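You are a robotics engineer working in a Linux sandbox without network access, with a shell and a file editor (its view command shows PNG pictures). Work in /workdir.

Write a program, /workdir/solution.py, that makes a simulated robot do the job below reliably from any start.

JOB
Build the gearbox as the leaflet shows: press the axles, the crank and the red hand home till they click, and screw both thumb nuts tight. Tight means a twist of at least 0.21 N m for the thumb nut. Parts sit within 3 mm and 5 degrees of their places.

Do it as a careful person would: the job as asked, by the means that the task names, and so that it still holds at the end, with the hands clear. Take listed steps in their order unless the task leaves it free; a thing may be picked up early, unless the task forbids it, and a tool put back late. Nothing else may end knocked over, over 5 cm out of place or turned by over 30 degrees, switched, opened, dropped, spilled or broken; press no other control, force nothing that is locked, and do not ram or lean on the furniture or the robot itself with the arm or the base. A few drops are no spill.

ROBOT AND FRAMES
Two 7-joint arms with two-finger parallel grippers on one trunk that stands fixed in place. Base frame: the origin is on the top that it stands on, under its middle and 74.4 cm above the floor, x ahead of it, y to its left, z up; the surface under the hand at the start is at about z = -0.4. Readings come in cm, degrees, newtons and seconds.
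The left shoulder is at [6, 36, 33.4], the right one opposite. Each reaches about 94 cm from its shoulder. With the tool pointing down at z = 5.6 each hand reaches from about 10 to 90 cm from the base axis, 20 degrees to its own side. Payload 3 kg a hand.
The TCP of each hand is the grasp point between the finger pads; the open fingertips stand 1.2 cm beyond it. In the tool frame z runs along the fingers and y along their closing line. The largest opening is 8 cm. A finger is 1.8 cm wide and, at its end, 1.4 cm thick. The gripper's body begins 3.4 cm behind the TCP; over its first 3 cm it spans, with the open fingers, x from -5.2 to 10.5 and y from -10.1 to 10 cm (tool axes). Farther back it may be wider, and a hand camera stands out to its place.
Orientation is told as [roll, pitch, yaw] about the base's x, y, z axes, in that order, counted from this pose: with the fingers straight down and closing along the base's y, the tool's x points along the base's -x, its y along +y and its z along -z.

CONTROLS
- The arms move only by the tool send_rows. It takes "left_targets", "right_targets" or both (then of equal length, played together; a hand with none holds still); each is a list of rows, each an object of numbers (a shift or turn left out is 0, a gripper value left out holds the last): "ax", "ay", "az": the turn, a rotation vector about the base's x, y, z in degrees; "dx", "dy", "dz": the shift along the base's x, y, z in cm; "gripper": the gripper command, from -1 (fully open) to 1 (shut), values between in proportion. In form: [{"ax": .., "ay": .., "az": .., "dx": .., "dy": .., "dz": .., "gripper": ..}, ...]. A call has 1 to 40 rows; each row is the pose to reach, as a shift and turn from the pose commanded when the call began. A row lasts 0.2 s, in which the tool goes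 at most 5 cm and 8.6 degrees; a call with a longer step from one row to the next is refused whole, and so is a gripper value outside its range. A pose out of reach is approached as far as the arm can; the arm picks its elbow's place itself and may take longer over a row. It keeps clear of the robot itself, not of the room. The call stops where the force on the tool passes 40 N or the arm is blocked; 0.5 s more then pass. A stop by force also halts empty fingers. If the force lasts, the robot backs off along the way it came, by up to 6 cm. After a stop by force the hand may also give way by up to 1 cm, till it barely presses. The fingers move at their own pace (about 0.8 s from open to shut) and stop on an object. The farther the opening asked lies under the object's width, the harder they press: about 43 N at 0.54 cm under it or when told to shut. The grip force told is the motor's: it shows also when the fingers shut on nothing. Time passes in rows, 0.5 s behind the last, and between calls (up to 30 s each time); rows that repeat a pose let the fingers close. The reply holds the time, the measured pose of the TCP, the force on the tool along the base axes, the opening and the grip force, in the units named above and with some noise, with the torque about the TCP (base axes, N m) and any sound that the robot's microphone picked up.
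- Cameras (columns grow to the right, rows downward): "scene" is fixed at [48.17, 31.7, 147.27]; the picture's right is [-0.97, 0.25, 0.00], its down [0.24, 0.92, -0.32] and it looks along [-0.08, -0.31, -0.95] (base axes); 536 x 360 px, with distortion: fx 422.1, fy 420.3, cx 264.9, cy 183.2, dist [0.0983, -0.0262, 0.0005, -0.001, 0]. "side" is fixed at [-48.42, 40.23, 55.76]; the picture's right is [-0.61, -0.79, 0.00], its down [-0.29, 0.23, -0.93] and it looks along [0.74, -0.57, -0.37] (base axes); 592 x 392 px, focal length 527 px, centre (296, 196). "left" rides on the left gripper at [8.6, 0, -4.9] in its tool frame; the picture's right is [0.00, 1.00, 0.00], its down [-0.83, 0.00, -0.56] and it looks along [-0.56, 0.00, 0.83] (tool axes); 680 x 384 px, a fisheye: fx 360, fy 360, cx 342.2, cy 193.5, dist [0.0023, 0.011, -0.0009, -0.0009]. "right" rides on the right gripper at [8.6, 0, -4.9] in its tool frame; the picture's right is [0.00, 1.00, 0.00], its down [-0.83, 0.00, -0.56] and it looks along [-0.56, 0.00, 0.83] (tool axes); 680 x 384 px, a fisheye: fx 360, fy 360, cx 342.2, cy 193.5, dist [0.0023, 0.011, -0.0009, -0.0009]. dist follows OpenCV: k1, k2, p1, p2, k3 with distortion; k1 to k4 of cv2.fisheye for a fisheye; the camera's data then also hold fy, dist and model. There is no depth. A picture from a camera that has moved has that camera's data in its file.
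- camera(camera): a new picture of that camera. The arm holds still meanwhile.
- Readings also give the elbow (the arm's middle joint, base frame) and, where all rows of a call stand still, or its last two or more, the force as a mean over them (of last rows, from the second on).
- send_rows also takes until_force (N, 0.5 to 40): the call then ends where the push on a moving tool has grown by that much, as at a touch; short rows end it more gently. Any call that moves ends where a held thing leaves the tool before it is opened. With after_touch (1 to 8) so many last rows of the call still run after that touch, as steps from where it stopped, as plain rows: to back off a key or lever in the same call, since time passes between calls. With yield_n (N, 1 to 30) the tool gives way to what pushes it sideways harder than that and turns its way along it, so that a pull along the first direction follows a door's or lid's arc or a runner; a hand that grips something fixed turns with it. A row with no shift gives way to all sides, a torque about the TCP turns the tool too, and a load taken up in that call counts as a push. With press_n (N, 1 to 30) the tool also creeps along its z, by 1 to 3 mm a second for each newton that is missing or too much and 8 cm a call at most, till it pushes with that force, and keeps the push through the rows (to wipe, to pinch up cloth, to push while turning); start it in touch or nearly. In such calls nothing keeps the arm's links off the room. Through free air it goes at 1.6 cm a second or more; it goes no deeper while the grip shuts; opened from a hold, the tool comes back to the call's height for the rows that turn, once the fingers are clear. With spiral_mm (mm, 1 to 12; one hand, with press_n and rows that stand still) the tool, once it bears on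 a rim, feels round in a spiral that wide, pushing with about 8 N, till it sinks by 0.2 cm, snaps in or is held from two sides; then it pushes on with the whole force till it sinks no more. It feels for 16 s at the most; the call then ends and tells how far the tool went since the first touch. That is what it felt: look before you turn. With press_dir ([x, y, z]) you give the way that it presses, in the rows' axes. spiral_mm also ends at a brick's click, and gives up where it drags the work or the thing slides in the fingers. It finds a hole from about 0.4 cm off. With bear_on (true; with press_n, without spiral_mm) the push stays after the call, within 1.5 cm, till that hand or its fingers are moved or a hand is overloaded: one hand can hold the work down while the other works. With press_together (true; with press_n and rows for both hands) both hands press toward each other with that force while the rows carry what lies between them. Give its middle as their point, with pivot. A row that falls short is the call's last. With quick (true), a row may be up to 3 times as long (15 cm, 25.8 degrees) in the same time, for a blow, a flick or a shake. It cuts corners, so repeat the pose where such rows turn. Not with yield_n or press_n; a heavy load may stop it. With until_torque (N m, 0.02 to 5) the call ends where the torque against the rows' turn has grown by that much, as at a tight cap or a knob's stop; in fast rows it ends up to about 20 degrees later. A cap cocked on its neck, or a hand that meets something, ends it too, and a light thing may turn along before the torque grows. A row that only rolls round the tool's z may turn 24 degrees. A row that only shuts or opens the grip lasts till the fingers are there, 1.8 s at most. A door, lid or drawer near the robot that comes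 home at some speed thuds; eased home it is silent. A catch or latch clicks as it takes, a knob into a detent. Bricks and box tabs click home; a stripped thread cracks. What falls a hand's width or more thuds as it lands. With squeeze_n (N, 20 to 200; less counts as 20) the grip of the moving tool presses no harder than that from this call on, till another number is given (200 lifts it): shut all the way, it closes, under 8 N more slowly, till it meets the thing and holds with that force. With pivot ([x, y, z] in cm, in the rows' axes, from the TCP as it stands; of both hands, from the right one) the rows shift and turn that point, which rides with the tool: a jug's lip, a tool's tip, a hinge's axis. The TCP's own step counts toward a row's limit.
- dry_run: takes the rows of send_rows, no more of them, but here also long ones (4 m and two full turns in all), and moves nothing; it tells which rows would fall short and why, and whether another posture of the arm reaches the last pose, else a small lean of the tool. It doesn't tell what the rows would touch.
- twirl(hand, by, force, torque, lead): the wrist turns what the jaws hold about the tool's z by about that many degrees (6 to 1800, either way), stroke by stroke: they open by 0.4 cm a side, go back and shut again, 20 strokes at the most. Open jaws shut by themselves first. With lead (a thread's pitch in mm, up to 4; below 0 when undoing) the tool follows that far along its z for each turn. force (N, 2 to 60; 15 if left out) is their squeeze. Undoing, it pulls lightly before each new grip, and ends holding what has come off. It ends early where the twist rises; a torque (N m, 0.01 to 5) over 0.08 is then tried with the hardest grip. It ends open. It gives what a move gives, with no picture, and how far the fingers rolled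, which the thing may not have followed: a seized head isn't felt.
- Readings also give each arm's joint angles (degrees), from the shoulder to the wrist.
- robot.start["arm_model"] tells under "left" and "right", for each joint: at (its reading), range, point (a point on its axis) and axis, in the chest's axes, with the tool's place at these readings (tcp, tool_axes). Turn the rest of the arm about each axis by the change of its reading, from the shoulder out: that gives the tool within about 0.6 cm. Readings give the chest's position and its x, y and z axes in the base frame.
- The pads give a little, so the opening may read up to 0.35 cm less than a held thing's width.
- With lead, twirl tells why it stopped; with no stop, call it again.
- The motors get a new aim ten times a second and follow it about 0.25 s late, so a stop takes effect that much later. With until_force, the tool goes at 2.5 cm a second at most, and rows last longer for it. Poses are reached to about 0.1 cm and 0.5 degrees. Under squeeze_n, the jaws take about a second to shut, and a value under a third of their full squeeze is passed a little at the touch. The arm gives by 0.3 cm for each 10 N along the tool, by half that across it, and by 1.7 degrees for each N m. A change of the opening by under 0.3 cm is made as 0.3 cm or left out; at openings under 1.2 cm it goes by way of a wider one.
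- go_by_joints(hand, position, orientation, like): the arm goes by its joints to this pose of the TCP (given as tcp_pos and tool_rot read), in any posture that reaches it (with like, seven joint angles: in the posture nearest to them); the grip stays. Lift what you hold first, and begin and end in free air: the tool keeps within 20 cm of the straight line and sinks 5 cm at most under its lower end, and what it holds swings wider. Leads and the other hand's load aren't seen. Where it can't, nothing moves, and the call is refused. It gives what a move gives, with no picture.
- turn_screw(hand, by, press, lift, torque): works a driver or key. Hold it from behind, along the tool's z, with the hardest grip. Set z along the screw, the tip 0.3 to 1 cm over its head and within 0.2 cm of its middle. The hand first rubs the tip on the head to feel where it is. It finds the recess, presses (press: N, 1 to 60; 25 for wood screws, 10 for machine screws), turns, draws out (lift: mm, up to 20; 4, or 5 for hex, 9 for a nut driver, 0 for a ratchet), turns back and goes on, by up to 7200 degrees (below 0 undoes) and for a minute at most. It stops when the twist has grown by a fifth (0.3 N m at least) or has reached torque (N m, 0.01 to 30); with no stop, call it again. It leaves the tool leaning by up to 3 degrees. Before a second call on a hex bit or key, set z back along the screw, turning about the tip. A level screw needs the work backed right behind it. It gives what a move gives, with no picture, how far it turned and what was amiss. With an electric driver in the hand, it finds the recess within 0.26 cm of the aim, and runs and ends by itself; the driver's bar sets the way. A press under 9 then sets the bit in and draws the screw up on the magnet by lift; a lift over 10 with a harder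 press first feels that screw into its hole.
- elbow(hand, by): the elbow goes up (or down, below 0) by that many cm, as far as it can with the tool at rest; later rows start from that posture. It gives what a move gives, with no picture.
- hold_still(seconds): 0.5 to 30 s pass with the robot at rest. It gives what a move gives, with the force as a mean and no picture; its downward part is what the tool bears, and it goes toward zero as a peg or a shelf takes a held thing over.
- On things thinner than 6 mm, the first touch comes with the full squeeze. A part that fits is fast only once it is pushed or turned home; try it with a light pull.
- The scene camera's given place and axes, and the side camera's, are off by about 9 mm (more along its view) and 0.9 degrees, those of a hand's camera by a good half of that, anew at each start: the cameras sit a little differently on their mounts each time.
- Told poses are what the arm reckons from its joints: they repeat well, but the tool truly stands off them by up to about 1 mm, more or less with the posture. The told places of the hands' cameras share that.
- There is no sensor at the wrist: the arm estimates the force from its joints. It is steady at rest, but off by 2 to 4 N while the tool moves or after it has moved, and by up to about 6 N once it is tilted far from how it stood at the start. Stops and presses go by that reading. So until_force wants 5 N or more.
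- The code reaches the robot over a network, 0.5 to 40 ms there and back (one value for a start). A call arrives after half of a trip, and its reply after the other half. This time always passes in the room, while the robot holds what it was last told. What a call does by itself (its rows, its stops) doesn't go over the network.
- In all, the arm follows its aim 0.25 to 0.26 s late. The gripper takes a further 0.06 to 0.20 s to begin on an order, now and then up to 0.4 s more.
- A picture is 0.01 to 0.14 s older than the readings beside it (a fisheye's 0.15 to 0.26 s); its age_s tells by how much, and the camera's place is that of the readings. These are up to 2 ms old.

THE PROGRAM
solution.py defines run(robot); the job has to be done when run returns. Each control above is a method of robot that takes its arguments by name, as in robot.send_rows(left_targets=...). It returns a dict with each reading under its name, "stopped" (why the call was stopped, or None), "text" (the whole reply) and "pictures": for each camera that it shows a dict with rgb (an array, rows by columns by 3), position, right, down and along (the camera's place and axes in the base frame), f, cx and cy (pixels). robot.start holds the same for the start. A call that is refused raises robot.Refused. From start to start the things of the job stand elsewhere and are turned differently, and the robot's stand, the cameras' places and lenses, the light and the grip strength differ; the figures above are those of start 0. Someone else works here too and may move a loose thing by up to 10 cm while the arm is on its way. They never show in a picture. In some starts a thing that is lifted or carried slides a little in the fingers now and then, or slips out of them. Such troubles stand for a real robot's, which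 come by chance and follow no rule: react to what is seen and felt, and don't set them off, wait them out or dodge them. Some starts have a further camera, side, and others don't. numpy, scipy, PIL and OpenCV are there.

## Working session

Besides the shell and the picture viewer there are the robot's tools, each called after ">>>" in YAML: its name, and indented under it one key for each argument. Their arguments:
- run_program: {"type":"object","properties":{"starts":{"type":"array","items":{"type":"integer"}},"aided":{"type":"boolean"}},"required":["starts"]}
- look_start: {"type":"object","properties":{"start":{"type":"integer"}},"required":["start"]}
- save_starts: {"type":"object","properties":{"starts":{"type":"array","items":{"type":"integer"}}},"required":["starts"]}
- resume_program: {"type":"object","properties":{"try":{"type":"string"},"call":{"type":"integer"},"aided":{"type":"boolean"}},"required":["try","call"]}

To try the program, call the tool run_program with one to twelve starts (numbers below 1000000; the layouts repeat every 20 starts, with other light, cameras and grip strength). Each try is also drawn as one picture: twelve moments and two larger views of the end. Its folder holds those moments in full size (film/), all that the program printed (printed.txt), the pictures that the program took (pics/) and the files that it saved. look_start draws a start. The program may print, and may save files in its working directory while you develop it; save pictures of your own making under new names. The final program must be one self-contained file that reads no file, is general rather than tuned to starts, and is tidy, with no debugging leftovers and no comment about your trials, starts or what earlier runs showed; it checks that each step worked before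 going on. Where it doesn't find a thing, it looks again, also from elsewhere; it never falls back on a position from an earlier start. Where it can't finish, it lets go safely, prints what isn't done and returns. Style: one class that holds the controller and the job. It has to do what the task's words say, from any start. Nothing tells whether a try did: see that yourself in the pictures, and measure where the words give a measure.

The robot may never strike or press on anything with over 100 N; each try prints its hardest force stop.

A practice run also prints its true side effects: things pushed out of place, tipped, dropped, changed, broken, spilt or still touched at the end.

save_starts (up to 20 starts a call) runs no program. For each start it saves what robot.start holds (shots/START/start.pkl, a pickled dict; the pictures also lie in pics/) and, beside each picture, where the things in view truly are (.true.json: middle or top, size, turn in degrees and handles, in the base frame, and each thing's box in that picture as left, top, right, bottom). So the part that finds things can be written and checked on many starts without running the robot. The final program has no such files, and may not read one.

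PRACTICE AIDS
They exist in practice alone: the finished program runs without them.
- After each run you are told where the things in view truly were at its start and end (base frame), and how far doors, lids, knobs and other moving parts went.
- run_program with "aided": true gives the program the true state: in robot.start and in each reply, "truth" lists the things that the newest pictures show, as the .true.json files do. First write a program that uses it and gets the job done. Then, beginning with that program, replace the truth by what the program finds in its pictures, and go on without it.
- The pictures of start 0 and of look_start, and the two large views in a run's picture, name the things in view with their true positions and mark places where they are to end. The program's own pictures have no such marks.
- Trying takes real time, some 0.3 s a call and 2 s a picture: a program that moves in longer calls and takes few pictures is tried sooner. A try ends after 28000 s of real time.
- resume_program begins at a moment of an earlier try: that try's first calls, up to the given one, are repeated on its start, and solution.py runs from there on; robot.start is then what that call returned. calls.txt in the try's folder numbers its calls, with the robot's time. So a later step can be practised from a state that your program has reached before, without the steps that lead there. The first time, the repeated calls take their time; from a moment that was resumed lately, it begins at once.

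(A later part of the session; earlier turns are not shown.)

```bash
cd /workdir && cat src/30_kin.py
```

```text
    # ================================================================== geometry
    @staticmethod
    def pose(at=(0, 0, 0), yaw=0.0, pitch=0.0, roll=0.0):
        matrix = np.eye(4)
        matrix[:3, :3] = Rotation.from_euler("xyz", (roll, pitch, yaw), degrees=True).as_matrix()
        matrix[:3, 3] = at
        return matrix

    @staticmethod
    def shifted(pose, by):
        moved = pose.copy()
        moved[:3, 3] += by
        return moved

    @classmethod
    def raised(cls, pose, by):
        return cls.shifted(pose, (0, 0, by))

    @staticmethod
    def apply(pose, points):
        return np.asarray(points, float) @ pose[:3, :3].T + pose[:3, 3]

    @staticmethod
    def heading(vector):
        return float(np.degrees(np.arctan2(vector[1], vector[0])))

    @staticmethod
    def toward(angle):
        return np.array([np.cos(np.radians(angle)), np.sin(np.radians(angle)), 0.0])

    @staticmethod
    def wrap(angle, period=360.0):
        return (angle + period / 2) % period - period / 2

    @staticmethod
    def apart(first, second):
        """Distance of two places as seen from above."""
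        return float(np.hypot(first[0] - second[0], first[1] - second[1]))

    # ================================================================== kinematics
    def frames(self, hand, joints):
        """Frames of the shoulder, the seven links and the tool, for each row of joint readings."""
        angles = np.radians(np.atleast_2d(joints) * self.JOINT_SIGN[hand] + self.JOINT_ZERO)
        chain = [np.tile(self.shifted(np.eye(4), self.shoulder[hand]), (len(angles), 1, 1))]
        for angle, (length, twist, offset) in zip(angles.T, self.LINKS):
            flat = 1 - abs(twist)
            turn = np.tile(np.eye(4), (len(angles), 1, 1))
            turn[:, 0, 0] = turn[:, 1, 1] = np.cos(angle)
            turn[:, 1, 0], turn[:, 0, 1], turn[:, 2, 3] = np.sin(angle), -np.sin(angle), offset
            link = np.array([[1, 0, 0, length], [0, flat, -twist, 0], [0, twist, flat, 0], [0, 0, 0, 1]])
            chain.append(chain[-1] @ link @ turn)
        chain.append(chain[-1] @ self.raised(np.diag([-1.0, -1, 1, 1]), self.TOOL_LENGTH))
        return np.stack(chain, 1)

    def postures(self, hand, tool):
        """All postures for a tool pose, by branch and by the swing of the wrist about the tool's axis.

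        Returns their joint readings (NaN where there is none) and their swings; 0 is the plain posture.
        """
        upper, bend, fore, crook = self.LINKS[2][2], self.LINKS[3][0], self.LINKS[4][2], self.LINKS[6][0]
        axis = tool[:3, 2]
        line = tool[:3, 3] - self.TOOL_LENGTH * axis - self.shoulder[hand]
        plain = np.cross(axis, (-line[1], line[0], 0))
        plain /= np.linalg.norm(plain)
        swing = np.radians(np.arange(-180, 180, 5))[:, None]
        x6 = np.cos(swing) * plain + np.sin(swing) * np.cross(axis, plain)
        wrist = line - crook * x6
        first, second = np.hypot(upper, bend), np.hypot(fore, bend)

        def dot(a, b):
            return (a * b).sum(-1, keepdims=True)

        found = []
        with np.errstate(invalid="ignore"):
            q4 = (np.arccos((first ** 2 + second ** 2 - dot(wrist, wrist)) / (2 * first * second))
                  - np.pi - np.arctan2(bend, upper) - np.arctan2(bend, fore))
            across = upper * np.sin(q4) + bend * np.cos(q4) - bend
            along = upper * np.cos(q4) - bend * np.sin(q4) + fore
            out, up = dot(wrist, x6), -dot(wrist, axis)
            q7 = np.arctan2(dot(x6, tool[:3, 1]), -dot(x6, tool[:3, 0]))
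            for flip, mirror in product((1, -1), repeat=2):
                q6 = (np.arctan2(out, up) + flip * np.arccos(along / np.hypot(out, up))) % (2 * np.pi)
                y4, x5 = np.sin(q6) * x6 - np.cos(q6) * axis, np.cos(q6) * x6 + np.sin(q6) * axis
                x4 = (wrist - along * y4) / across
                q5 = np.arctan2(-dot(x5, np.cross(x4, y4)), dot(x5, x4))
                x3, z3 = np.cos(q4) * x4 - np.sin(q4) * y4, np.sin(q4) * x4 + np.cos(q4) * y4
                q1, q2 = np.arctan2(mirror * z3[:, 1:2], mirror * z3[:, :1]), mirror * np.arccos(z3[:, 2:])
                y2 = np.hstack([-np.sin(q1), np.cos(q1), 0 * q1])
                q3 = np.arctan2(dot(x3, y2), dot(x3, np.cross(y2, z3)))
                found.append(np.hstack([q1, q2, q3, q4, q5, q6, q7]))
        joints = (np.degrees(np.vstack(found)) - self.JOINT_ZERO) * self.JOINT_SIGN[hand]
        middle = self.limits[hand][6].mean()
        joints[:, 6] = middle + self.wrap(joints[:, 6] - middle)
        return joints, np.tile(np.degrees(swing[:, 0]), 4)

    def slack(self, hand, joints):
        """How far each joint is from its nearer end."""
        return np.minimum(joints - self.limits[hand][:, 0], self.limits[hand][:, 1] - joints)

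    def joints(self, hand):
        return np.array(self.state[f"{hand}_joint angles"], float)

    def tool(self, hand):
        return self.pose(self.state[f"{hand}_tcp_pos"], *self.state[f"{hand}_tool_rot"][::-1]) @ self.DOWN

    def opening(self, hand):
        return float(self.state[f"{hand}_opening"])

    def force(self, hand):
        return np.array(self.state[f"{hand}_ft_force"], float)

    def other(self, hand):
        return self.HANDS[hand == self.HANDS[0]]

    # ================================================================== collision checks
    def tool_balls(self, tools, opening, load=()):
        """Balls over the gripper, its fingers and its load, for each tool pose."""
        finger = np.array([(-0.3, 0.7, 0.45, 0.75), (0.3, 0.7, 0.45, 0.75), (0, 1.0, -0.7, 1.0), (0, 1.7, -2.4, 1.2)])
        finger[:, 1] += opening / 2
        local = np.vstack([self.PALM, finger, finger * (1, -1, 1, 1), np.reshape(load, (-1, 4))])
        centres = np.einsum("nij,bj->nbi", tools[:, :3, :3], local[:, :3]) + tools[:, None, :3, 3]
        return centres, local[:, 3]

    def arm_balls(self, frames):
        links = frames[:, self.ARM[:, 0].astype(int)]
        return np.einsum("nbij,bj->nbi", links[..., :3, :3], self.ARM[:, 1:4]) + links[..., :3, 3], self.ARM[:, 4]

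    def robot_balls(self, hand, joints):
        """Rows of centre and radius that cover an arm and its gripper in one posture."""
        frames = self.frames(hand, joints)
        return np.vstack([np.c_[centres[0], radii]
                          for centres, radii in (self.arm_balls(frames), self.tool_balls(frames[:, -1], 8.0))])

    @staticmethod
    def ball_gap(centres, radii, others, other_radii):
        offsets = centres[:, :, None] - others[..., None, :, :]
        return (np.sqrt(np.einsum("...i,...i", offsets, offsets)) - radii[:, None] - other_radii).min((1, 2))

    @staticmethod
    def block_gaps(points, blocks):
        x, y, yaw, half_length, half_width, rounding, top = blocks.T
        dx, dy = points[:, :1] - x, points[:, 1:2] - y
        cos, sin = np.cos(np.radians(yaw)), np.sin(np.radians(yaw))
        beside = np.hypot(np.maximum(np.abs(dx * cos + dy * sin) - half_length, 0),
                          np.maximum(np.abs(dy * cos - dx * sin) - half_width, 0)) - rounding
        return np.hypot(np.maximum(beside, 0), np.maximum(points[:, 2:] - top, 0)).min(1, initial=99)

    def room_gap(self, centres, radii, blocks):
        """Least distance of each set of balls from the table, the walls, the leaflet and the things."""
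        height = centres[..., 2] - self.table
        leaflet = np.maximum(0.9 * (self.margin[self.cells(centres)] - 1.5 + self.LEAN * height),
                             height - self.LEAFLET_TOP)
        gaps = np.min([height + 0.3, leaflet, -(centres[..., :2] @ self.walls[:, :2].T + self.walls[:, 2]).max(-1)], 0)
        if len(blocks):
            low = centres[..., 2] - radii < blocks[:, -1].max() + 4
            gaps[low] = np.minimum(gaps[low], self.block_gaps(centres[low], blocks))
        return (gaps - radii).min(1)

    def clearance(self, hand, joints, scene, opening, load=()):
        """Room to spare in each posture: below zero something would be touched."""
        frames = self.frames(hand, joints)
        arm, arm_radii = self.arm_balls(frames)
        tool, tool_radii = self.tool_balls(frames[:, -1], opening, load)
        link = self.ARM[:, 0]
        trunk, outer, wrist = link <= 2, link >= 3, link >= 5
        fixed = scene.balls[:, :3], scene.balls[:, 3]
        return np.min([
            self.room_gap(tool, tool_radii, scene.blocks) - 0.2,
            self.room_gap(arm[:, outer], arm_radii[outer], scene.blocks) - 1.5,
            self.ball_gap(tool, tool_radii, arm[:, trunk], arm_radii[trunk]) - 1.6,
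            self.ball_gap(arm[:, wrist], arm_radii[wrist], arm[:, trunk], arm_radii[trunk]) - 2.0,
            self.ball_gap(tool, tool_radii, *fixed) - 0.8,
            self.ball_gap(arm[:, outer], arm_radii[outer], *fixed) - 1.5], 0)

    def scene(self, hand, parked=False, without=()):
        """What one arm has to keep clear of, with the other arm where it is or as if it were parked."""
        other = self.other(hand)
        posture = self.rest_posture(other) if parked else self.joints(other)
        return SimpleNamespace(balls=np.vstack([self.MAST, self.robot_balls(other, posture) + (0, 0, 0, 3)]),
                               blocks=self.blocks(without))

    def widen_room(self, places):
        """The room is convex, so everything between places known to be free is free too."""
        points = np.vstack([self.free, places])
        hull = ConvexHull(points)
        self.free = points[hull.vertices]
        self.walls = hull.equations - (0, 0, 2.0)

    # ================================================================== planning
    def rest_posture(self, hand):
        """The arm drawn in and up, facing ahead or, where a wall is near, more toward the middle."""
        postures = np.array([(inward, -30, 0, 90, 0, 130, 0) for inward in range(0, 41, 10)], float)
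        room = self.room_gap(*self.tool_balls(self.frames(hand, postures)[:, -1], 8.0), ())
        return postures[np.minimum(room, 3).argmax()]

    def nearest_posture(self, hand, tool, like):
        joints = self.postures(hand, tool)[0]
        joints = joints[np.nan_to_num(self.slack(hand, joints)).min(1) > 1.5]
        return joints[np.abs(joints - like).sum(1).argmin()] if len(joints) else None

    def stations(self, hand, options, scene, opening):
        """Yields those options whose short tool path the arm can follow, the easiest first.

        Each gets its hand, the posture at the head of its path, and a cost for strain and tight room.
        """
        rated = []
        for option in options:
            centres, radii = self.tool_balls(np.array(option.way), opening)
            if self.room_gap(centres, radii, scene.blocks).min() < 0.2:
                continue
            room = min((self.block_gaps(centres[-1], scene.blocks) - radii).min(),
                       self.ball_gap(centres, radii, scene.balls[:, :3], scene.balls[:, 3]).min() / 6)
            joints, swing = self.postures(hand, option.way[-1])
            slack = self.slack(hand, joints)
            cost = (np.minimum(np.abs(swing) / 20, 2.5) + np.abs(joints[:, 2]) / 120
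                    + np.maximum(1 - slack / (12, 12, 12, 5, 12, 8, 25), 0).sum(1)
                    + np.maximum(65 - joints[:, 3], 0) / 20 + np.abs(joints - self.joints(hand)).max(1) / 900
                    + sum(2 * (np.abs(joints - barred).max(1) < 40) for barred in self.barred[hand])
                    + option.cost + 1.5 * max(1 - room, 0))
            usable = np.flatnonzero((slack.min(1) > 1.5) & (joints[:, 3] > 38) & (np.abs(joints[:, 4]) < 110))
            usable = usable[cost[usable].argsort()]
            rated += [(cost[usable[rank]], option, joints[usable[rank]]) for rank in (0, 1, 4, 7, 12) if rank < len(usable)]
        for cost, option, joints in sorted(rated, key=lambda row: row[0]):
            if cost > self.MOST_STRAIN or hasattr(option, "hand") or self.clearance(hand, joints, scene, opening)[0] < 0:
                continue
            for pose in option.way[-2::-1]:
                before, joints = joints, self.nearest_posture(hand, pose, joints)
                if joints is None or np.abs(joints - before).max() > 35 or self.clearance(hand, joints, scene, opening)[0] < 0:
                    break
            else:
                option.hand, option.joints, option.cost, option.opening = hand, joints, cost, opening
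                yield option

    def route(self, hand, goal, load):
        """Postures that lead to the goal by straight joint moves without touching anything, or None."""
        start, scene, opening = self.joints(hand), self.scene(hand), self.opening(hand)
        nodes = [start, goal]
        for end in (start, goal):
            tool = self.frames(hand, end)[0, -1]
            facing = self.heading(tool[:3, 3] - self.shoulder[hand])
            for (lean, fold), spin in product(((-8, 140), (-5, 115), (-30, 140), (20, 105)), (start[6], goal[6])):
                nodes.append([-self.SIDE[hand] * facing, lean, 0, fold, 0, 180 - lean - fold, spin])
            for out, up in product((-10, 0, 6, 12), (0, 7, 14)):
                near = self.nearest_posture(hand, self.shifted(tool, self.toward(facing) * out + (0, 0, up)), end)
                if near is not None and (out or up):
                    nodes.append(near)
        mix = self.random.random((120, 1))
        nodes = np.vstack([nodes, start + mix * (goal - start) + self.random.normal(0, 22, (120, 7))])
        room = self.clearance(hand, nodes, scene, opening, load)
        keep = (room > 1.0) & (self.slack(hand, nodes).min(1) > 2) & (nodes[:, 3] > 35)
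        keep[:2] = True
        nodes, room = nodes[keep], room[keep]
        length = np.linalg.norm((nodes[:, None] - nodes) * (1, 1, 0.7, 0.8, 0.4, 0.4, 0.2), axis=2) + 15
        length[:, 2:] += 10 * np.maximum(3 - room[2:], 0)
        cleared = set()
        for _ in range(400):
            before = dijkstra(length, indices=0, return_predecessors=True)[1]
            if before[1] < 0:
                break
            path = [1]
            while path[0]:
                path.insert(0, before[path[0]])
            for a, b in zip(path, path[1:]):
                if (a, b) not in cleared:
                    share = np.linspace(0, 1, int(length[a, b] / 2))
                    wanted = np.minimum(np.minimum(room[a] + 2 * share, room[b] + 2 * (1 - share)) - 0.4, 1.5)
                    between = nodes[a] + share[:, None] * (nodes[b] - nodes[a])
                    if (self.clearance(hand, between, scene, opening, load) < wanted).any():
                        length[a, b] = 0
                        break
                    cleared.add((a, b))
            else:
                return nodes[path[1:]]
        return None

    # ================================================================== moves
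    def call(self, control, **arguments):
        """Runs one of the robot's controls and keeps its readings."""
        self.state = getattr(self.robot, control)(**arguments)
        return self.state

    def travel(self, hand, goal, load=()):
        """Takes an arm to a posture through free air; tells whether it got there."""
        if np.abs(goal - self.joints(hand)).max() < 0.3:
            return True
        route = self.route(hand, goal, load)
        return route is not None and all(self.swing(hand, posture) for posture in route)

    def swing(self, hand, posture, halvings=3):
        """One straight joint move, made in halves if the tool's path bulges or sags."""
        start = self.joints(hand)
        tools = self.frames(hand, np.linspace(start, posture, 11))[:, -1]
        path, tool = tools[:, :3, 3], tools[-1]
        bulge = np.linalg.norm(path - np.linspace(path[0], path[-1], 11), axis=1).max()
        if halvings and (bulge > 16 or path[:, 2].min() < path[[0, -1], 2].min() - 3.5):
            return all(self.swing(hand, stop, halvings - 1) for stop in ((start + posture) / 2, posture))
        turn = Rotation.from_matrix((tool @ self.DOWN)[:3, :3]).as_euler("xyz", degrees=True)
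        try:
            self.call("go_by_joints", hand=hand, position=tool[:3, 3].tolist(), orientation=turn.tolist(),
                      like=posture.tolist())
        except self.robot.Refused:
            count = int(np.abs(posture - start).sum() / 3) + 2
            tools = self.frames(hand, np.linspace(start, posture, count))[1:, -1]
            return all(self.follow(hand, tools[first:first + 40]) for first in range(0, len(tools), 40))
        return self.arrived(hand, tool)

    def arrived(self, hand, goal):
        """Whether the last move reached its goal; notes the pose from which the next rows count."""
        miss = np.linalg.norm(self.tool(hand)[:3, 3] - goal[:3, 3])
        give = self.GIVE * np.linalg.norm(self.force(hand))
        there = not self.state["stopped"] and miss < 0.3 + 1.5 * give
        self.aim[hand] = goal if there else self.tool(hand)
        return there

    def park(self, hand):
        posture = self.rest_posture(hand)
        return np.abs(self.joints(hand) - posture).max() < 5 or self.travel(hand, posture)

    @staticmethod
    def difference(goal, start):
        """The shift and the turn that lead from one pose to another."""
        turn = Rotation.from_matrix(goal[:3, :3] @ start[:3, :3].T).as_rotvec(degrees=True)
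        return np.r_[goal[:3, 3] - start[:3, 3], turn]

    def follow(self, hand, poses, **options):
        """Leads the tool through some poses, one for each row; tells whether it got to the last."""
        rows = [dict(zip(("dx", "dy", "dz", "ax", "ay", "az"), self.difference(pose, self.aim[hand]).tolist()))
                for pose in poses]
        self.call("send_rows", **{f"{hand}_targets": rows}, **options)
        return self.arrived(hand, poses[-1])

    def move(self, hand, goal, step=2.5, rest=0, **options):
        """Moves the tool straight to a pose, and stays there for some rows; tells whether it got there."""
        way = self.difference(goal, self.aim[hand])
        count = int(np.clip(np.ceil(max(np.linalg.norm(way[:3]) / step, np.linalg.norm(way[3:]) / 8)), 1, 40 - rest))
        shares = np.r_[np.arange(1, count + 1) / count, np.ones(rest)]
        return self.follow(hand, [self.nudged(self.aim[hand], share * way) for share in shares], **options)

    def grip(self, hand, opening, **options):
        command = float(np.clip(1 - opening / 4, -1, 1))
        self.call("send_rows", **{f"{hand}_targets": [{"gripper": command}]}, **options)
        return self.opening(hand)
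```

```bash
cd /workdir && cat src/40_survey.py src/50_handle.py
```

```text
    # ================================================================== looking round
    def look(self, hand):
        """A picture from a hand, taken once the arm has come to rest."""
        self.call("hold_still", seconds=0.7)
        return self.view(hand, self.robot.camera(camera=hand)["pictures"][hand], self.tool(hand), self.opening(hand))

    def look_from(self, hand, poses):
        """A picture from the handiest of some poses, or None if the arm gets to none of them."""
        options = [SimpleNamespace(way=[pose], cost=0.0) for pose in poses]
        station = next(self.stations(hand, options, self.scene(hand), self.opening(hand)), None)
        return self.look(hand) if station and self.travel(hand, station.joints) else None

    def inspect(self, place, count, height=14.0):
        """Pictures of a place from just above everything that stands there, each from another side."""
        views, bearings = [], list(range(0, 360, 20))
        for hand in sorted(self.HANDS, key=lambda hand: abs(self.apart(place, self.shoulder[hand]) - 42)):
            while len(views) < count:
                options = []
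                for bearing, pitch, (slant, extra) in product(bearings, (0, -20, 25), ((34, 0), (45, 2), (25, 8))):
                    tool = self.pose(yaw=bearing, pitch=pitch) @ self.DOWN
                    eye = self.apply(tool, self.CAMERA) + (0, 0, self.table + height + extra)
                    spot = place - self.toward(bearing) * (eye[2] - place[2]) * np.tan(np.radians(slant - pitch / 2))
                    tool[:3, 3] = (*(spot - eye)[:2], self.table + height + extra)
                    options.append(SimpleNamespace(way=[tool], bearing=bearing, cost=abs(pitch) / 40 + extra / 8))
                station = next(self.stations(hand, options, self.scene(hand, True), self.opening(hand)), None)
                if not (station and self.park(self.other(hand)) and self.travel(hand, station.joints)):
                    break
                views.append(self.look(hand))
                bearings = [bearing for bearing in bearings if abs(self.wrap(bearing - station.bearing)) > 70]
        return views

    def sweep(self, shift=0.0):
        """Pictures of the table all round both arms, from above everything that stands on it."""
        views = []
        for hand in self.HANDS:
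            self.park(self.other(hand))
            for bearing, reach, pitch in ((-72, 36, 36), (-40, 34, 40), (-40, 44, 5), (-3, 44, 5), (-3, 34, 40),
                                          (35, 34, 40), (35, 44, 5), (70, 34, 36)):
                bearing = bearing * self.SIDE[hand] + shift
                place = self.shoulder[hand] * (1, 1, 0) + self.toward(bearing) * reach + (0, 0, 33)
                view = self.look_from(hand, [self.pose(place, bearing, pitch) @ self.DOWN])
                if view:
                    self.chart(view)
                    views.append(view)
        self.outline_unknown()
        return views

    def calibrate(self, hand, views, over_base):
        """Works out how a camera sits on its mount from the fingers in some views and the base in others."""
        fingers = [SimpleNamespace(**{**vars(view), "hidden": view.border}) for view in views]
        mounts = np.array([np.linalg.inv(view.tool) @ view.told for view in views])

        def cameras(values):
            around = [np.linalg.inv(self.nudged(self.base.pose, values[6:])) @ view.told for view in over_base]
            return np.array([*mounts, *around]) @ self.nudged(np.eye(4), values)

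        values = self.adjust(fingers + over_base, [self.TIPS] * len(views) + [self.kinds["base"].shape] * len(over_base),
                             cameras, (0.5, 0.5, 0.8, 0.5, 0.5, 0.5, 1, 1, 0.7, 0.1, 0.1, 2), (40, 25, 14, 8, 4, 3, 2))
        self.seating[hand] = self.nudged(np.eye(4), values)
        if over_base:
            self.base.pose = self.nudged(self.base.pose, values[6:] * (1, 1, 1, 0, 0, 1))
            self.table = self.base.pose[2, 3]

    def circle_base(self, hand):
        """Pictures of the base from one spot above it, with the wrist turned between them."""
        self.park(self.other(hand))
        line = (self.base.pose[:3, 3] - self.shoulder[hand]) * (1, 1, 0)
        place = self.shoulder[hand] * (1, 1, 0) + self.toward(self.heading(line)) * np.clip(np.hypot(*line[:2]), 36, 68)
        views = [self.look_from(hand, [self.pose(place + (0, 0, 16), self.heading(line) + turn * self.SIDE[hand])
                                       @ self.DOWN]) for turn in (90, 0, -90, -180)]
        return [view for view in views if view]

    def identify(self, views, names, fallen=False):
        """Adds the things of some kinds to the parts, looking closer where in doubt; returns the kinds still short."""
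        inspected, doubts = [], [None]
        while doubts and len(inspected) < 12:
            colours = {self.kinds[name].colour for name in names if self.lacking(name)}
            found = [part for name, kind in self.kinds.items() if kind.colour in colours
                     for part in self.candidates(views, name, fallen)]
            seen, doubts = list(self.parts), []
            for part in sorted(found, key=lambda part: -part.belief):
                if not self.claimed(self.middle(part), part.kind, seen):
                    seen.append(part)
                    close = any(self.apart(self.middle(part), place) < 3 for place in inspected)
                    if part.name in names and self.lacking(part.name) and part.belief > (0.55 if close else 0.75 + fallen):
                        self.parts.append(part)
                    elif part.belief > 0.35 and not close:
                        doubts.append(part)
            colours = {self.kinds[name].colour for name in names if self.lacking(name)}
            doubts = {part.kind.colour: self.middle(part) for part in doubts[::-1] if part.kind.colour in colours}
            for place in doubts.values():
                inspected.append(place)
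                views = views + self.inspect(place, 3)
        return [name for name in names if self.lacking(name)]

    def lacking(self, name):
        return self.kinds[name].count - sum(part.name == name for part in self.parts)

    def survey(self):
        """Maps the table, calibrates both cameras on the base and finds every part."""
        for hand in self.HANDS:
            self.chart(self.look(hand))
        for hand in self.HANDS:
            self.park(hand)
            self.chart(self.look(hand))
        views = self.sweep()
        for hand in self.HANDS:
            self.calibrate(hand, [view for view in views if view.hand == hand], [])
        if self.identify(views, ["base"]):
            raise self.Setback("the base was not found")
        self.base = self.parts[0]
        for hand in self.HANDS[::-1]:
            self.calibrate(hand, [view for view in views if view.hand == hand][:4], self.circle_base(hand))
        missing = self.identify(views, [name for name in self.kinds if name not in ("base", "axle")])
        holder = next(part for part in self.parts if part.name == "holder")
        for slot in (-6, -2, 2, 6):
            self.parts.append(self.part("axle", holder.pose @ self.pose((slot, 0, 0.6)), holder.belief))

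    def blocks(self, without=()):
        """The things on the table as rounded blocks: x, y, yaw, half length, half width, rounding, top."""
        rows = []
        for part in self.parts:
            if any(part is other for other in without):
                continue
            pose = self.place_of(part)
            solids = [solid for solids in part.kind.shape.values() for solid in solids]
            if part is self.base:
                solids = part.kind.shape["grey"] + [self.cylinder(0.4, 0, self.STUD_TOP, x) for x in self.STUDS]
            for solid in solids:
                corners = self.apply(pose, solid)
                centre, size, yaw = cv2.minAreaRect(corners[:, :2].astype(np.float32))
                rounding = min(size) / 2 * (len(solid) > 8 and abs(pose[2, 2]) > 0.9)
                rows.append((*centre, yaw, size[0] / 2 - rounding, size[1] / 2 - rounding, rounding, corners[:, 2].max()))
        return np.reshape(rows, (-1, 7))

    def place_of(self, part):
        return part.pose if part.seat is None else self.base.pose @ part.seat

    # ================================================================== choosing how to take a part
    def way_to(self, tool):
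        """The path by which the tool comes down to a pose at the table, and leaves it."""
        above = self.raised(tool, 3)
        return [self.shifted(above, -4 * tool[:3, 2]), above, tool]

    def grasps(self, part, tilt):
        """Ways to hold a part as it stands or lies, with the tool leaning about the fingers' closing line."""
        kind, pose = part.kind, part.pose
        if abs(pose[2, 2]) < 0.95:
            pads = ((kind.corners[:, 0].min() + kind.corners[:, 0].max()) / 2, 0, max(kind.grip, 1.45))
            holds = [(pads, self.heading(pose[:3, 2]) + turn, 0) for turn in (0, 180)]
        else:
            holds = [((shift, 0, kind.grip), self.heading(pose[:3, 0]) + skew + turn, abs(shift) / 6 + abs(skew) / 900)
                     for shift, skew, turn in product(kind.shifts, kind.skews, (0, 180))]
        for pads, yaw, cost in holds:
            tool = self.pose(self.apply(pose, pads), yaw, tilt) @ self.DOWN
            tool[2, 3] = max(tool[2, 3], self.table + 0.15 + 0.85 * abs(tool[2, 2]) + 0.9 * abs(tool[2, 0]))
            tool = self.shifted(tool, -self.PAD * tool[:3, 2])
            held = np.linalg.inv(tool) @ pose
            if held[2, 2] < -0.05:
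                yield SimpleNamespace(part=part, way=self.way_to(tool), held=held, cost=cost + abs(tilt) / 50)

    def breadth(self, part):
        """How wide a part is where the fingers take it."""
        lying = abs(part.pose[2, 2]) < 0.95 and part.kind.turns > 1
        return np.ptp(part.kind.corners[:, 0]) if lying else part.kind.width

    def pickups(self, hand, part, tilt):
        """The best few stations at which a hand can take a part."""
        scene = self.scene(hand, True, [part])
        for play in (1.8, 0.7):
            stations = self.stations(hand, self.grasps(part, tilt), scene, min(self.breadth(part) + play, 8))
            best = list(islice(stations, 1 if part.kind.turns == 1 else 6))
            if best:
                break
        return best

    def seat(self, step, turn=0.0):
        return self.pose((step.x, 0, step.home), turn)

    def approach(self, step, held, turn):
        """Tool poses for a step: over its hole or pin, at its mouth, and as far down as the hand may follow."""
        home = self.base.pose @ self.seat(step, turn) @ np.linalg.inv(held)
        mouth = self.raised(home, step.entry - step.home)
        return [self.raised(mouth, 3), mouth, self.raised(home, max(self.table + step.entry - 2.9 - home[2, 3], 0))]

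    def deliveries(self, hand, part, step, held):
        """Yields the stations at which a hand that holds a part so can do a step, the best first."""
        turns = {1: range(0, 360, 15), 2: (0, 180)}.get(part.kind.turns, (0,))
        options = [SimpleNamespace(way=self.approach(step, held, turn), turn=turn, cost=0.0) for turn in turns]
        return self.stations(hand, options, self.scene(hand, True, [part]), part.kind.width + 1)

    def free_spots(self, part, hands):
        """Bare places of the table that the hands reach at their ease, those nearest the part first."""
        spots = np.array([(x, y, self.table) for x in range(16, 62, 3) for y in range(-70, 71, 3) if np.hypot(x, y) > 28])
        for hand in hands:
            reach = np.linalg.norm((spots - self.shoulder[hand])[:, :2], axis=1)
            spots = spots[(reach > 35) & (reach < 70) & (self.margin[self.cells(spots)] > 10)]
        bare = cv2.distanceTransform(self.wood, cv2.DIST_L2, 5)[self.cells(spots)]
        bare[np.linalg.norm(spots - part.pose[:3, 3], axis=1) < 9] = 99
        room = np.minimum(self.block_gaps(spots, self.blocks([part])), bare)
        room -= np.linalg.norm(part.kind.corners[:, :2], axis=1).max()
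        cost = np.linalg.norm(spots - part.pose[:3, 3], axis=1) - 8 * np.minimum(room, 5)
        return spots[[index for index in cost.argsort() if room[index] > 1.5]]

    def setdowns(self, hand, part, held, taker):
        """Yields stations at which a hand can stand a part where another reaches it, if need be not quite upright."""
        scene = self.scene(hand, True, [part])
        upright = np.degrees(np.arctan2(held[0, 2], -held[2, 2]))
        for spot in self.free_spots(part, (hand, taker))[:40:4]:
            options = []
            for short, yaw in product((0, 16, 26, 35) if abs(upright) > 35 else (0,), range(0, 360, 30)):
                tool = self.pose(yaw=yaw, pitch=upright - np.sign(upright) * short) @ self.DOWN
                foot = self.apply(tool @ held, part.kind.corners)[:, 2].min()
                tool[:3, 3] = (*(spot - (tool @ held)[:3, 3])[:2], self.table + 0.1 - foot)
                options.append(SimpleNamespace(way=self.way_to(tool), cost=short / 40))
            yield from islice(self.stations(hand, options, scene, self.breadth(part) + 1.5), 1)

    def plan(self, step):
        """The best pickup for a step, and the hand for which the part is to be set down first, if any."""
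        parts = [part for part in self.parts if part.name == step.name and part.seat is None]
        plans = []
        for part, hand, tilt in product(parts, self.HANDS, (0, 20, 40, -20) if step.name == "axle" else (0,)):
            if part.pose[2, 2] > 0.95 and not any(cost < 0.3 + abs(tilt) / 50 for cost, *_ in plans):
                for pickup in self.pickups(hand, part, tilt):
                    for delivery in islice(self.deliveries(hand, part, step, pickup.held), 1):
                        plans.append((pickup.cost + 1.5 * delivery.cost, pickup, None))
        for part, taker in product(parts, self.HANDS):
            square = np.linalg.inv(self.raised(self.DOWN, part.kind.grip + self.PAD))
            for delivery in islice(self.deliveries(taker, part, step, square), 1):
                rest = 1.2 + 1.5 * delivery.cost
                for tilt, hand in product((0, 20, -20, 40) if part.pose[2, 2] > 0.95 else (-24, -15, -6, 32, 41, 50), self.HANDS):
                    if all(rest + abs(tilt) / 50 < cost for cost, *_ in plans):
                        for pickup in self.pickups(hand, part, tilt)[:1]:
                            for setdown in islice(self.setdowns(hand, part, pickup.held, taker), 1):
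                                plans.append((rest + pickup.cost + setdown.cost, pickup, taker))
        if not plans:
            raise self.Setback(f"no hand gets at the {step.name}")
        return min(plans, key=lambda plan: plan[0])[1:]

    # ================================================================== taking and putting down
    def load(self, part, held):
        """Balls over a held part, in the tool frame."""
        corners = part.kind.corners
        points = np.vstack([corners[::max(len(corners) // 24, 1)], corners[:8] * (0.5, 1, 1), (0, 0, 0)])
        return np.c_[self.apply(held, points), np.full(len(points), 0.6)]

    def go_to(self, stations, load=()):
        """Takes the arm to the first of some stations that it gets to."""
        for station in islice(stations, 4):
            self.park(self.other(station.hand))
            if self.travel(station.hand, station.joints, load):
                return station
            self.barred[station.hand].append(station.joints)
        raise self.Setback("the arm did not get there")

    def pick(self, pickup):
        """Looks at a part from close by, takes and lifts it; returns its pose in the tool frame."""
        hand, part, kind = pickup.hand, pickup.part, pickup.part.kind
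        self.grip(hand, pickup.opening)
        self.go_to([pickup])
        planned, view = part.pose.copy(), self.look(hand)
        part.pose = self.refit([view], kind, part.pose, (24, 14, 8, 5, 4))
        part.belief = self.agreement(view, self.shape(kind, part.pose), part.pose) or 0
        if part.belief < 0.3:
            raise self.Setback(f"the {part.name} is not where it was")
        way = part.pose @ np.linalg.inv(planned) @ np.array(pickup.way)
        self.move(hand, way[1])
        self.move(hand, way[2], 0.5, until_force=12)
        held = np.linalg.inv(self.tool(hand)) @ part.pose
        held[1, 3] = pickup.held[1, 3]
        self.grip(hand, 0, squeeze_n=200)
        self.look(hand)
        self.move(hand, way[1], 0.6)
        self.move(hand, way[0])
        if abs(self.opening(hand) - self.breadth(part)) > 0.5:
            raise self.Setback(f"the {part.name} is not in the fingers")
        return held

    def relay(self, pickup, taker):
        hand, part = pickup.hand, pickup.part
        held = self.pick(pickup)
        station = self.go_to(self.setdowns(hand, part, held, taker), self.load(part, held))
        self.move(hand, station.way[1])
        self.move(hand, station.way[2], 0.4, until_force=8)
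        pose = self.tool(hand) @ held
        self.look(hand)
        self.grip(hand, self.breadth(part) + 1.5)
        part.pose = self.pose((*pose[:2, 3], self.table), self.heading(pose[:3, 0]))
        self.move(hand, station.way[0])
        self.look(hand)

    # ================================================================== fitting
    def install(self, pickup, step):
        hand, part = pickup.hand, pickup.part
        held = self.pick(pickup)
        station = self.go_to(self.deliveries(hand, part, step, held), self.load(part, held))
        view = self.look(hand)
        if abs(self.opening(hand) - part.kind.width) > 0.5:
            raise self.Setback(f"the {part.name} slipped out")
        self.base.pose = self.fit([view], self.base.kind.shape, self.base.pose, (0.3, 0.3, 0.1, 0, 0, 0.5), (6, 3, 2))
        over, mouth, end = self.approach(step, held, station.turn)
        self.move(hand, self.raised(mouth, 0.4))
        self.look(hand)

        def foot():
            return (np.linalg.inv(self.base.pose) @ self.tool(hand) @ held)[2, 3]

        def press(force, rows=8, **options):
            self.call("send_rows", **{f"{hand}_targets": [{}] * rows}, press_n=force, **options)
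            self.aim[hand] = self.raised(self.tool(hand), -self.GIVE * self.force(hand)[2])
            print(self.state["text"][-500:])

        self.move(hand, self.raised(mouth, -0.8), 0.1, until_force=7)
        print("  foot", foot())
        if foot() > step.entry - 0.15:
            press(10, 3, spiral_mm=4)
            print("  foot", foot())
        if step.how == "screw":
            self.screw(hand, foot, step)
        elif step.how == "press":
            home = self.base.pose @ self.seat(step, station.turn) @ np.linalg.inv(held)
            for depth in (0.2, 0.45, 0.7, 0.95):
                drift = (self.tool(hand) - self.aim[hand])[:3, 3] * (1, 1, 0)
                goal = self.shifted(self.raised(home, -depth), -drift)
                self.move(hand, goal, 0.1)
                print("  foot", foot())
                if self.state.get("heard"):
                    break
            self.look(hand)
            self.move(hand, home)
        else:
            self.move(hand, end, 0.2, until_force=8)
            print("  foot", foot())
            if step.how == "mesh" and foot() > step.home + 0.3:
                self.call("send_rows", **{f"{hand}_targets": [{"az": a} for a in (3, 6, 9, 6, 3, 0, -3, -6, -9, -6, -3, 0)]}, press_n=5)
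        print("  foot", foot())
        self.grip(hand, part.kind.width + 1.2)
        part.seat = self.seat(step, station.turn)
        if step.how in ("screw", "mesh"):
            self.aim[hand] = self.tool(hand)
        self.move(hand, self.raised(self.tool(hand), over[2, 3] + 1 - self.tool(hand)[2, 3]))
        self.look(hand)

    def do_step(self, step):
        for _ in range(6):
            pickup, taker = self.plan(step)
            try:
                if not taker:
                    return self.install(pickup, step)
                self.relay(pickup, taker)
            except self.Setback as setback:
                print("Setback:", setback)
                if self.state[f"{pickup.hand}_finger_force"] > 5 and self.opening(pickup.hand) > 0.3:
                    raise
        raise self.Setback("no way")

    def build(self):
        self.survey()
        while self.steps:
            self.do_step(self.steps[0])
            self.steps.pop(0)


def run(robot):
    GearboxBuilder(robot).build()
```

```bash
cd /workdir && cat mk.sh dev/tail.py dev/fresh.py dev/ed.py dev/replay.py dev/t_plan2.py dev/why.py dev/t_id.py dev/seq.py dev/sum.sh; ls runs | tail -30
```

```text
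#!/bin/sh
cd /workdir; cat src/*.py > solution.py; [ "$1" = final ] || cat dev/tail.py >> solution.py; python3 -c "exec(open('/workdir/solution.py').read())"


# ---- development tail
import time, pickle, traceback
np.set_printoptions(suppress=True, linewidth=200, precision=2)
TN={'gearbox base':'base','short brass collar':'short collar','medium brass collar':'medium collar','tall brass collar':'tall collar','input pinion':'pinion','output gear':'green gear','pillar sleeve':'sleeve','wooden bridge':'bridge','scale ring':'ring','steel axle':'axle','thumb nut':'nut','indicator hand':'red hand','crank':'crank'}
class Dev(GearboxBuilder):
    n=0; cur=None
    def __init__(self,robot):
        self.log=[]; self.t0=time.time(); self.keys=set(robot.start)-{'heard'}; self.states={}
        if 'arm_model' not in robot.start: robot.start['arm_model']=pickle.load(open('/workdir/runs/%s/log.pkl'%open('/workdir/dev/resume.txt').read().split()[0],'rb'))[0]['arm_model']
        if 'time' not in robot.start: robot.start.update(robot.hold_still(seconds=.5))
        super().__init__(robot)
    def call(self,control,**a):
        self.n+=1
        h=a.get('hand') or ('left' if 'left_targets' in a else 'right')
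        try: r=super().call(control,**a)
        except self.robot.Refused as e:
            self.n-=1; print(f'    #{self.n} REFUSED',control,e); raise
        if control!='hold_still':
            o={k:v for k,v in a.items() if not k.endswith('targets') and k not in('hand','position','orientation','like')}
            x={k:v for k,v in r.items() if k not in self.keys and 'mean' not in k and k!='truth' and 'allow' not in k and 'so far' not in k and 'stopped' not in k}
            print(f'    #{self.n}',h[0],control[:4],o or '',np.array(r[h+'_tcp_pos']),np.array(r[h+'_tool_rot']),'F',np.array(r[h+'_ft_force']),'Tz',r[h+'_wrist_torque'][2],'op',r[h+'_opening'],r[h+'_finger_force'],(r['stopped'] or '').split(';')[0].split(': ')[-1][:70],x or '')
        return r
    def look(self,hand):
        self.call('hold_still',seconds=0.7); r=self.robot.camera(camera=hand); self.n+=1; p=r['pictures'][hand]
        self.log.append(dict(n=self.n,hand=hand,tool=self.tool(hand),opening=self.opening(hand),truth=r.get('truth'),seating=dict(self.seating),table=self.table,cur=self.cur and self.cur.name,
            parts=[(q.name,q.pose,q.seat) for q in self.parts],joints={h:self.joints(h) for h in self.HANDS},pic={k:v for k,v in p.items() if k!='rgb'}))
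        T=[t for t in r.get('truth') or [] if self.cur and (TN.get(t['name'])==self.cur.name or t['name']=='double gear' and self.cur.name==('white gear' if t['size'][2]>4 else 'blue gear') or t['name'] not in TN and t['name']!='double gear' and self.cur.name.split()[-1] in t['name'])]
        T=sorted(T,key=lambda t:self.apart(t['centre'],self.tool(hand)[:3,3]))[:1]
        print(f'    #{self.n} look',*[(t['centre'],t.get('yaw'),t.get('tilt'),t.get('foot_top_z')) for t in T])
        return self.view(hand,p,self.tool(hand),self.opening(hand))
    def survey(self):
        if self.state['time']>1:
            run,n,*m=open('/workdir/dev/resume.txt').read().split()
            st=pickle.loads(pickle.load(open(f'/workdir/runs/{run}/states.pkl','rb'))[int(n)]); k=st.pop('left'); vars(self).update(st); self.n=int((m or [n])[0]); self.steps=self.steps[-k:]
            for p in self.parts: p.kind=self.kinds[p.name]
            exec(open('/workdir/dev/patch.py').read(),dict(globals(),self=self)); return
        try: super().survey()
        except Exception: print(traceback.format_exc())
        exec(open('/workdir/dev/fresh.py').read(),dict(globals(),self=self))
        if self.robot.start.get('truth'): exec(open('/workdir/dev/aid.py').read(),dict(globals(),self=self))
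        for p in self.parts: print('part',p.name,p.pose[:3,3],round(p.belief,2))
    def arrived(self,hand,goal):
        T=self.tool(hand); self.errs.append(np.r_[self.n,T[:3,3]-goal[:3,3],Rotation.from_matrix(T[:3,:3]@goal[:3,:3].T).as_rotvec(degrees=True)]); return super().arrived(hand,goal)
    errs=[]
    def pick(self,pickup):
        part=pickup.part; self.cur=part; print('  pick',part.name,pickup.hand,part.pose[:3,3],'cost',round(pickup.cost,2),pickup.joints.round())
        held=super().pick(pickup); print('  picked at',part.pose[:3,3],'belief',round(part.belief,2),'held',held[:3,3]); return held
    def do_step(self,step):
        self.states[self.n]=pickle.dumps(dict({k:getattr(self,k) for k in 'parts base seating table wood margin free walls tints'.split()},left=len(self.steps)))
        print('STEP',self.n,step.name,step.x,'t',self.state['time'],'real',round(time.time()-self.t0),'base',self.base.pose[:3,3],round(self.heading(self.base.pose[:3,0]),2)); return super().do_step(step)
    def screw(self,h,foot,step):
        self.move(h,self.raised(self.aim[h],step.home+.3-foot()),0.1,until_force=7); print('  foot',foot()); self.look(h)
        def tz(n=6):
            a=[self.call('hold_still',seconds=.5)[h+'_wrist_torque'][2] for _ in range(n)]; print('      Tz',np.mean(a).round(3),a); return np.mean(a)
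        def roll(by,step=23,lead=0,**o):
            n=int(np.ceil(abs(by)/step)); a=self.aim[h]
            ok=self.follow(h,[self.nudged(a,np.array([0,0,-lead*x/360,0,0,-x])) for x in np.linspace(0,by,n+1)[1:]],**o); print('      t',self.state['time'],'real',round(time.time()-self.t0),self.joints(h),self.limits[h][6]); return ok
        if step.x<0:
          for k in range(12):
            self.grip(h,3.9); roll(-(self.limits[h][6].mean()+150-self.joints(h)[6]) if h=='left' else -(self.joints(h)[6]-self.limits[h][6].mean()+150)); self.grip(h,0,squeeze_n=20); tz(3)
            ok=roll(300,lead=.125,until_torque=0.2); tz(3); self.look(h)
            if not ok: break
        else:
          for k in range(6):
            self.call("twirl", hand=h, by=1800, force=15, torque=0.3, lead=1.25); print(self.state['text'][-300:],foot()); self.aim[h]=self.tool(h); self.look(h)
            if self.state['stopped']: break
        self.grip(h,3.9); roll(self.SIDE[h]*(self.joints(h)[6]-self.limits[h][6].mean())); roll(4,1); tz(); self.grip(h,0,squeeze_n=200); tz()
        for k in range(14):
            roll(2 if k<8 else 8,1); tz(4)
        self.look(h); print(self.state['text'])
def run(robot):
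    g=Dev(robot)
    try: g.build()
    except Exception: print(traceback.format_exc())
    pickle.dump(({k:v for k,v in robot.start.items() if k!='pictures'},g.log),open('log.pkl','wb'))
    pickle.dump(g.states,open('states.pkl','wb'))
    print('END real',round(time.time()-g.t0)); print(' '*3000)
import pickle
self.steps=[]
def save(): self.states[self.n]=pickle.dumps(dict({k:getattr(self,k) for k in 'parts base seating table wood margin free walls tints'.split()},left=1))
B=self.base.pose; H=[p for p in self.parts if p.name=='holder'][0].pose
for name,where,tilt,fall in [('axle',self.apply(B,(8.175,0,1.6)),0,0),('axle',self.apply(B,(-5,0,2)),10,2),('axle',None,10,3),('axle',self.apply(B,(0,4,2)),10,2),('tall collar',self.apply(B,(11,1,2)),35,2),('sleeve',None,20,2),('pinion',None,45,1),('short collar',None,45,6),('nut',None,45,7),('red hand',None,45,6),('white gear',self.apply(B,(0,6,2)),0,2),('blue gear',None,45,8)]:
  try:
    ps=[s for p in self.parts if p.name==name for h in self.HANDS for s in self.pickups(h,p,0)] or [s for p in self.parts if p.name==name for h in self.HANDS for s in self.pickups(h,p,20)]
    if not ps: continue
    pk=min(ps,key=lambda s:s.cost); part=pk.part; h=pk.hand; held=self.pick(pk)
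    if where is None: where=self.free_spots(part,(h,))[0]
    opts=[]
    for yaw in range(0,360,30):
        t=self.pose(yaw=yaw,pitch=tilt+np.degrees(np.arctan2(held[0,2],-held[2,2])))@self.DOWN
        t[:3,3]=(*(where-(t@held)[:3,3])[:2],where[2]+fall-self.apply(t@held,part.kind.corners)[:,2].min()); opts.append(SimpleNamespace(way=[self.raised(t,5),t],cost=0))
    s=next(self.stations(h,opts,self.scene(h,True,[part]),4),None)
    self.parts[:]=[p for p in self.parts if p is not part]
    if s: self.go_to([s],self.load(part,held)); self.move(h,s.way[1],.3,until_force=10)
    self.grip(h,part.kind.width+1.5); self.move(h,self.raised(self.aim[h],5)); save()
    print('DROP',self.n,name,where); self.inspect(np.r_[(self.tool(h)@held)[:2,3],self.table+1],3,16)
  except self.Setback as e: print('Setback:',e); self.grip(h,6); self.parts[:]=[p for p in self.parts if p is not part]
save(); print('DROP',self.n,'sweep'); self.cur=None; self.sweep()
def sub(f,a,b):
    s=open(f).read(); assert a in s,(f,a); open(f,'w').write(s.replace(a,b))
def between(f,a,b,new):
    s=open(f).read(); i=s.index(a); j=s.index(b,i) if b else len(s); open(f,'w').write(s[:i]+new+s[j:])
from off import *
import os,json
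from PIL import Image
def load(run,cls=None):
    start,log=pickle.load(open(f'/workdir/runs/{run}/log.pkl','rb'))
    rb=Rb(); rb.start=start; g=(cls or GearboxBuilder)(rb)
    pics=sorted((f for f in glob.glob(f'/workdir/runs/{run}/pics/*.png') if not os.path.basename(f).startswith('000')),key=lambda f:int(os.path.basename(f).split('_')[0]))
    assert len(pics)>=len(log),(len(pics),len(log))
    for l,f in zip(log,pics[len(pics)-len(log):]): l['file']=f
    return g,log
def mk(g,l):
    p=dict(l['pic']); p['rgb']=np.array(Image.open(l['file']).convert('RGB'))
    return g.view(l['hand'],p,l['tool'],l['opening'])
def state(run,n=None):
    g,log=load(run); S=pickle.load(open(f'/workdir/runs/{run}/states.pkl','rb')); n=n or min(S)
    st=pickle.loads(S[n]); k=st.pop('left'); vars(g).update(st); g.steps=g.steps[-k:]
    for p in g.parts: p.kind=g.kinds[p.name]
    g.state=dict(g.state)
    for h in g.HANDS: g.state[h+'_joint angles']=g.rest_posture(h)
    return g,log
SURV=sorted(os.path.basename(d) for d in glob.glob('/workdir/runs/02[78]_start*'))
TN={'gearbox base':'base','short brass collar':'short collar','medium brass collar':'medium collar','tall brass collar':'tall collar','input pinion':'pinion','output gear':'green gear','pillar sleeve':'sleeve','wooden bridge':'bridge','scale ring':'ring','steel axle':'axle','thumb nut':'nut','indicator hand':'red hand','crank':'crank','axle holder':'holder','leaflet':'leaflet'}
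def tname(t): return TN.get(t['name']) or ('white gear' if t['size'][2]>4 else 'blue gear')
def truth(log): return [(tname(t),np.array(t['centre']),t) for t in {(t['name'],round(t['centre'][0]),round(t['centre'][1])):t for l in log for t in l['truth'] or []}.values()]
def report(g,T):
    out=[]
    for name,c,t in T:
        d=min([g.apart(p.pose[:3,3],c) for p in g.parts if p.name==name]+[99])
        if d>.45: out.append(f'{name}@{c[:2].round()} {d:.1f}')
    out+=[f'lack {n}' for n in ('nut','crank','red hand','holder') if g.lacking(n)]
    return out,[f'{p.name} {p.belief:.2f}' for p in g.parts if p.belief<.5 and p.name!='axle']
from replay import *
g,log=state(sys.argv[1])
def sim(g):
  for step in g.steps:
    for k in range(3):
        t=time.time()
        try: p,taker=g.plan(step)
        except g.Setback as e: print('  NOWAY',step.name,[q.pose[:2,3].round() for q in g.parts if q.name==step.name and q.seat is None]); p=None; break
        tilt=np.degrees(np.arccos(-p.way[-1][2,2]))
        if taker:
            s=next(g.setdowns(p.hand,p.part,p.held,taker)); P=s.way[-1]@p.held
            print('  relay',step.name,p.hand,p.part.pose[:2,3].round(),f'tilt {tilt:.0f} c {p.cost:.1f} ->',P[:2,3].round(),f'c {s.cost:.1f} {time.time()-t:.1f}s')
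            p.part.pose=g.pose((*P[:2,3],g.table),g.heading(P[:3,0]))
        else:
            s=next(g.deliveries(p.hand,p.part,step,p.held))
            if max(p.cost,s.cost)>.7 or time.time()-t>3: print('  ',step.name,p.hand,p.part.pose[:2,3].round(),f'tilt {tilt:.0f} c {p.cost:.1f} d {s.cost:.1f} {time.time()-t:.1f}s')
            p.part.seat=g.seat(step,s.turn); break
    if p is None:
        for q in [q for q in g.parts if q.name==step.name and q.seat is None][:1]: q.seat=g.seat(step)
if __name__=='__main__': sim(g)
from replay import *
def why(g,hand,option,scene,opening):
    c,r=g.tool_balls(np.array(option.way),opening); a=g.room_gap(c,r,scene.blocks).min(); b=g.room_gap(c,r,()).min()
    if a<.2: return f'tool {a:.1f} (room {b:.1f})'
    out=[]
    for w in option.way[::-1]:
        J,sw=g.postures(hand,w); ok=(g.slack(hand,J).min(1)>1.5)&(J[:,3]>38)&(abs(J[:,4])<110)
        if not ok.any(): out.append('noIK'); continue
        cl=g.clearance(hand,J[ok],scene,opening); k=np.argmin(abs(sw[ok])+1000*(cl<0)); out.append(f'n{ok.sum()} cl {cl.max():.1f} sw {sw[ok][k]:.0f}')
    return out
if __name__=='__main__':
    g,log=state(sys.argv[1]); name=sys.argv[2]
    for step in g.steps:
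        q=[q for q in g.parts if q.name==step.name and q.seat is None]
        if step.name==name: break
        if q: q[0].seat=g.seat(step)
    part=q[0]; print(g.base.pose[:2,3],g.heading(g.base.pose[:3,0]),(np.linalg.inv(g.base.pose)@part.pose)[:3,3],[(p.name,(np.linalg.inv(g.base.pose)@p.pose)[:2,3].round()) for p in g.parts if p.seat is None])
    for tilt in eval(sys.argv[3]):
      for o in g.grasps(part,tilt):
        print(tilt,o.way[-1][:3,3].round(1),round(g.heading(o.way[-1][:3,1])),[why(g,h,o,g.scene(h,True,[part]),g.breadth(part)+.7) for h in g.HANDS])
from replay import *
from multiprocessing import Pool
def one(r):
    g,log=state(r); T=truth(log); S=[mk(g,l) for l in log if not l['cur']][4:]; t0=time.time()
    g.parts=[]
    found=sorted((p for n in g.kinds if n!='axle' for p in g.candidates(S,n,False)),key=lambda p:-p.belief)
    g.parts=[]; false=[]; seen=[]
    for p in found:
        if not any(g.apart(g.middle(p),g.middle(o))<1.5 for o in seen):
            seen.append(p); (g.parts if g.lacking(p.name) else false).append(p)
    h=[p for p in g.parts if p.name=='holder'][0]
    g.parts+=[g.part('axle',h.pose@g.pose((s,0,.6)),1) for s in (-6,-2,2,6)]
    out=report(g,T)[0]
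    return r,g.parts,false,out,time.time()-t0
if __name__=='__main__':
    R=Pool(2).map(one,[r for r in SURV if len(sys.argv)<2 or r[9:] in sys.argv[1:]]); B={}
    for r,P,F,out,t in R:
        print(r[9:],f'{t:.0f}s',out,'low',[f'{p.name}{p.pose[:2,3].round()} {p.belief:.2f}' for p in P if p.belief<.65],'false',[f'{p.name}{p.pose[:2,3].round()} {p.belief:.2f}' for p in F if p.belief>(.7 if p.name in('bridge','holder') else .55)])
        for p in P: B.setdefault(p.name,[]).append(p.belief)
    print({k:(round(min(v),2),round(float(np.median(v)),2)) for k,v in B.items()})
    pickle.dump(R,open('/workdir/data/id.pkl','wb'))
from replay import *
run=sys.argv[1]; ns=[int(x) for x in sys.argv[2].split(',')]
g,log=load(run); ims=[]
x0,x1=(170,510) if len(sys.argv)<4 else (0,680)
for l in log:
    if l['n'] in ns or (len(ns)==2 and ns[0]<=l['n']<=ns[1]):
        im=np.array(Image.open(l['file']).convert('RGB'))[::-1,::-1][:,x0:x1].copy()
        im=np.clip(im*(110/max(im.mean(),20)),0,255).astype('uint8')
        cv2.putText(im,f"{l['n']} {l['cur']}",(2,378),0,.45,(255,255,255)); ims.append(im)
sheet(ims,4 if x0 else 2)
#!/bin/sh
for r in "$@"; do echo $r; grep -E "^STEP|foot|press_n|  pick |REFU|Setback:|Error|END|twir|heard" $r/printed.txt | cut -c1-220; done
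021_start0
022_start0
023_start0
024_start0
025_start0
026_start10
026_start18
027_start20
027_start21
027_start22
027_start23
027_start24
027_start25
027_start26
027_start27
027_start28
027_start30
027_start31
027_start32
028_start33
028_start34
028_start35
028_start36
028_start37
028_start38
028_start39
029_start41
029_start43
029_start48
029_start57
```

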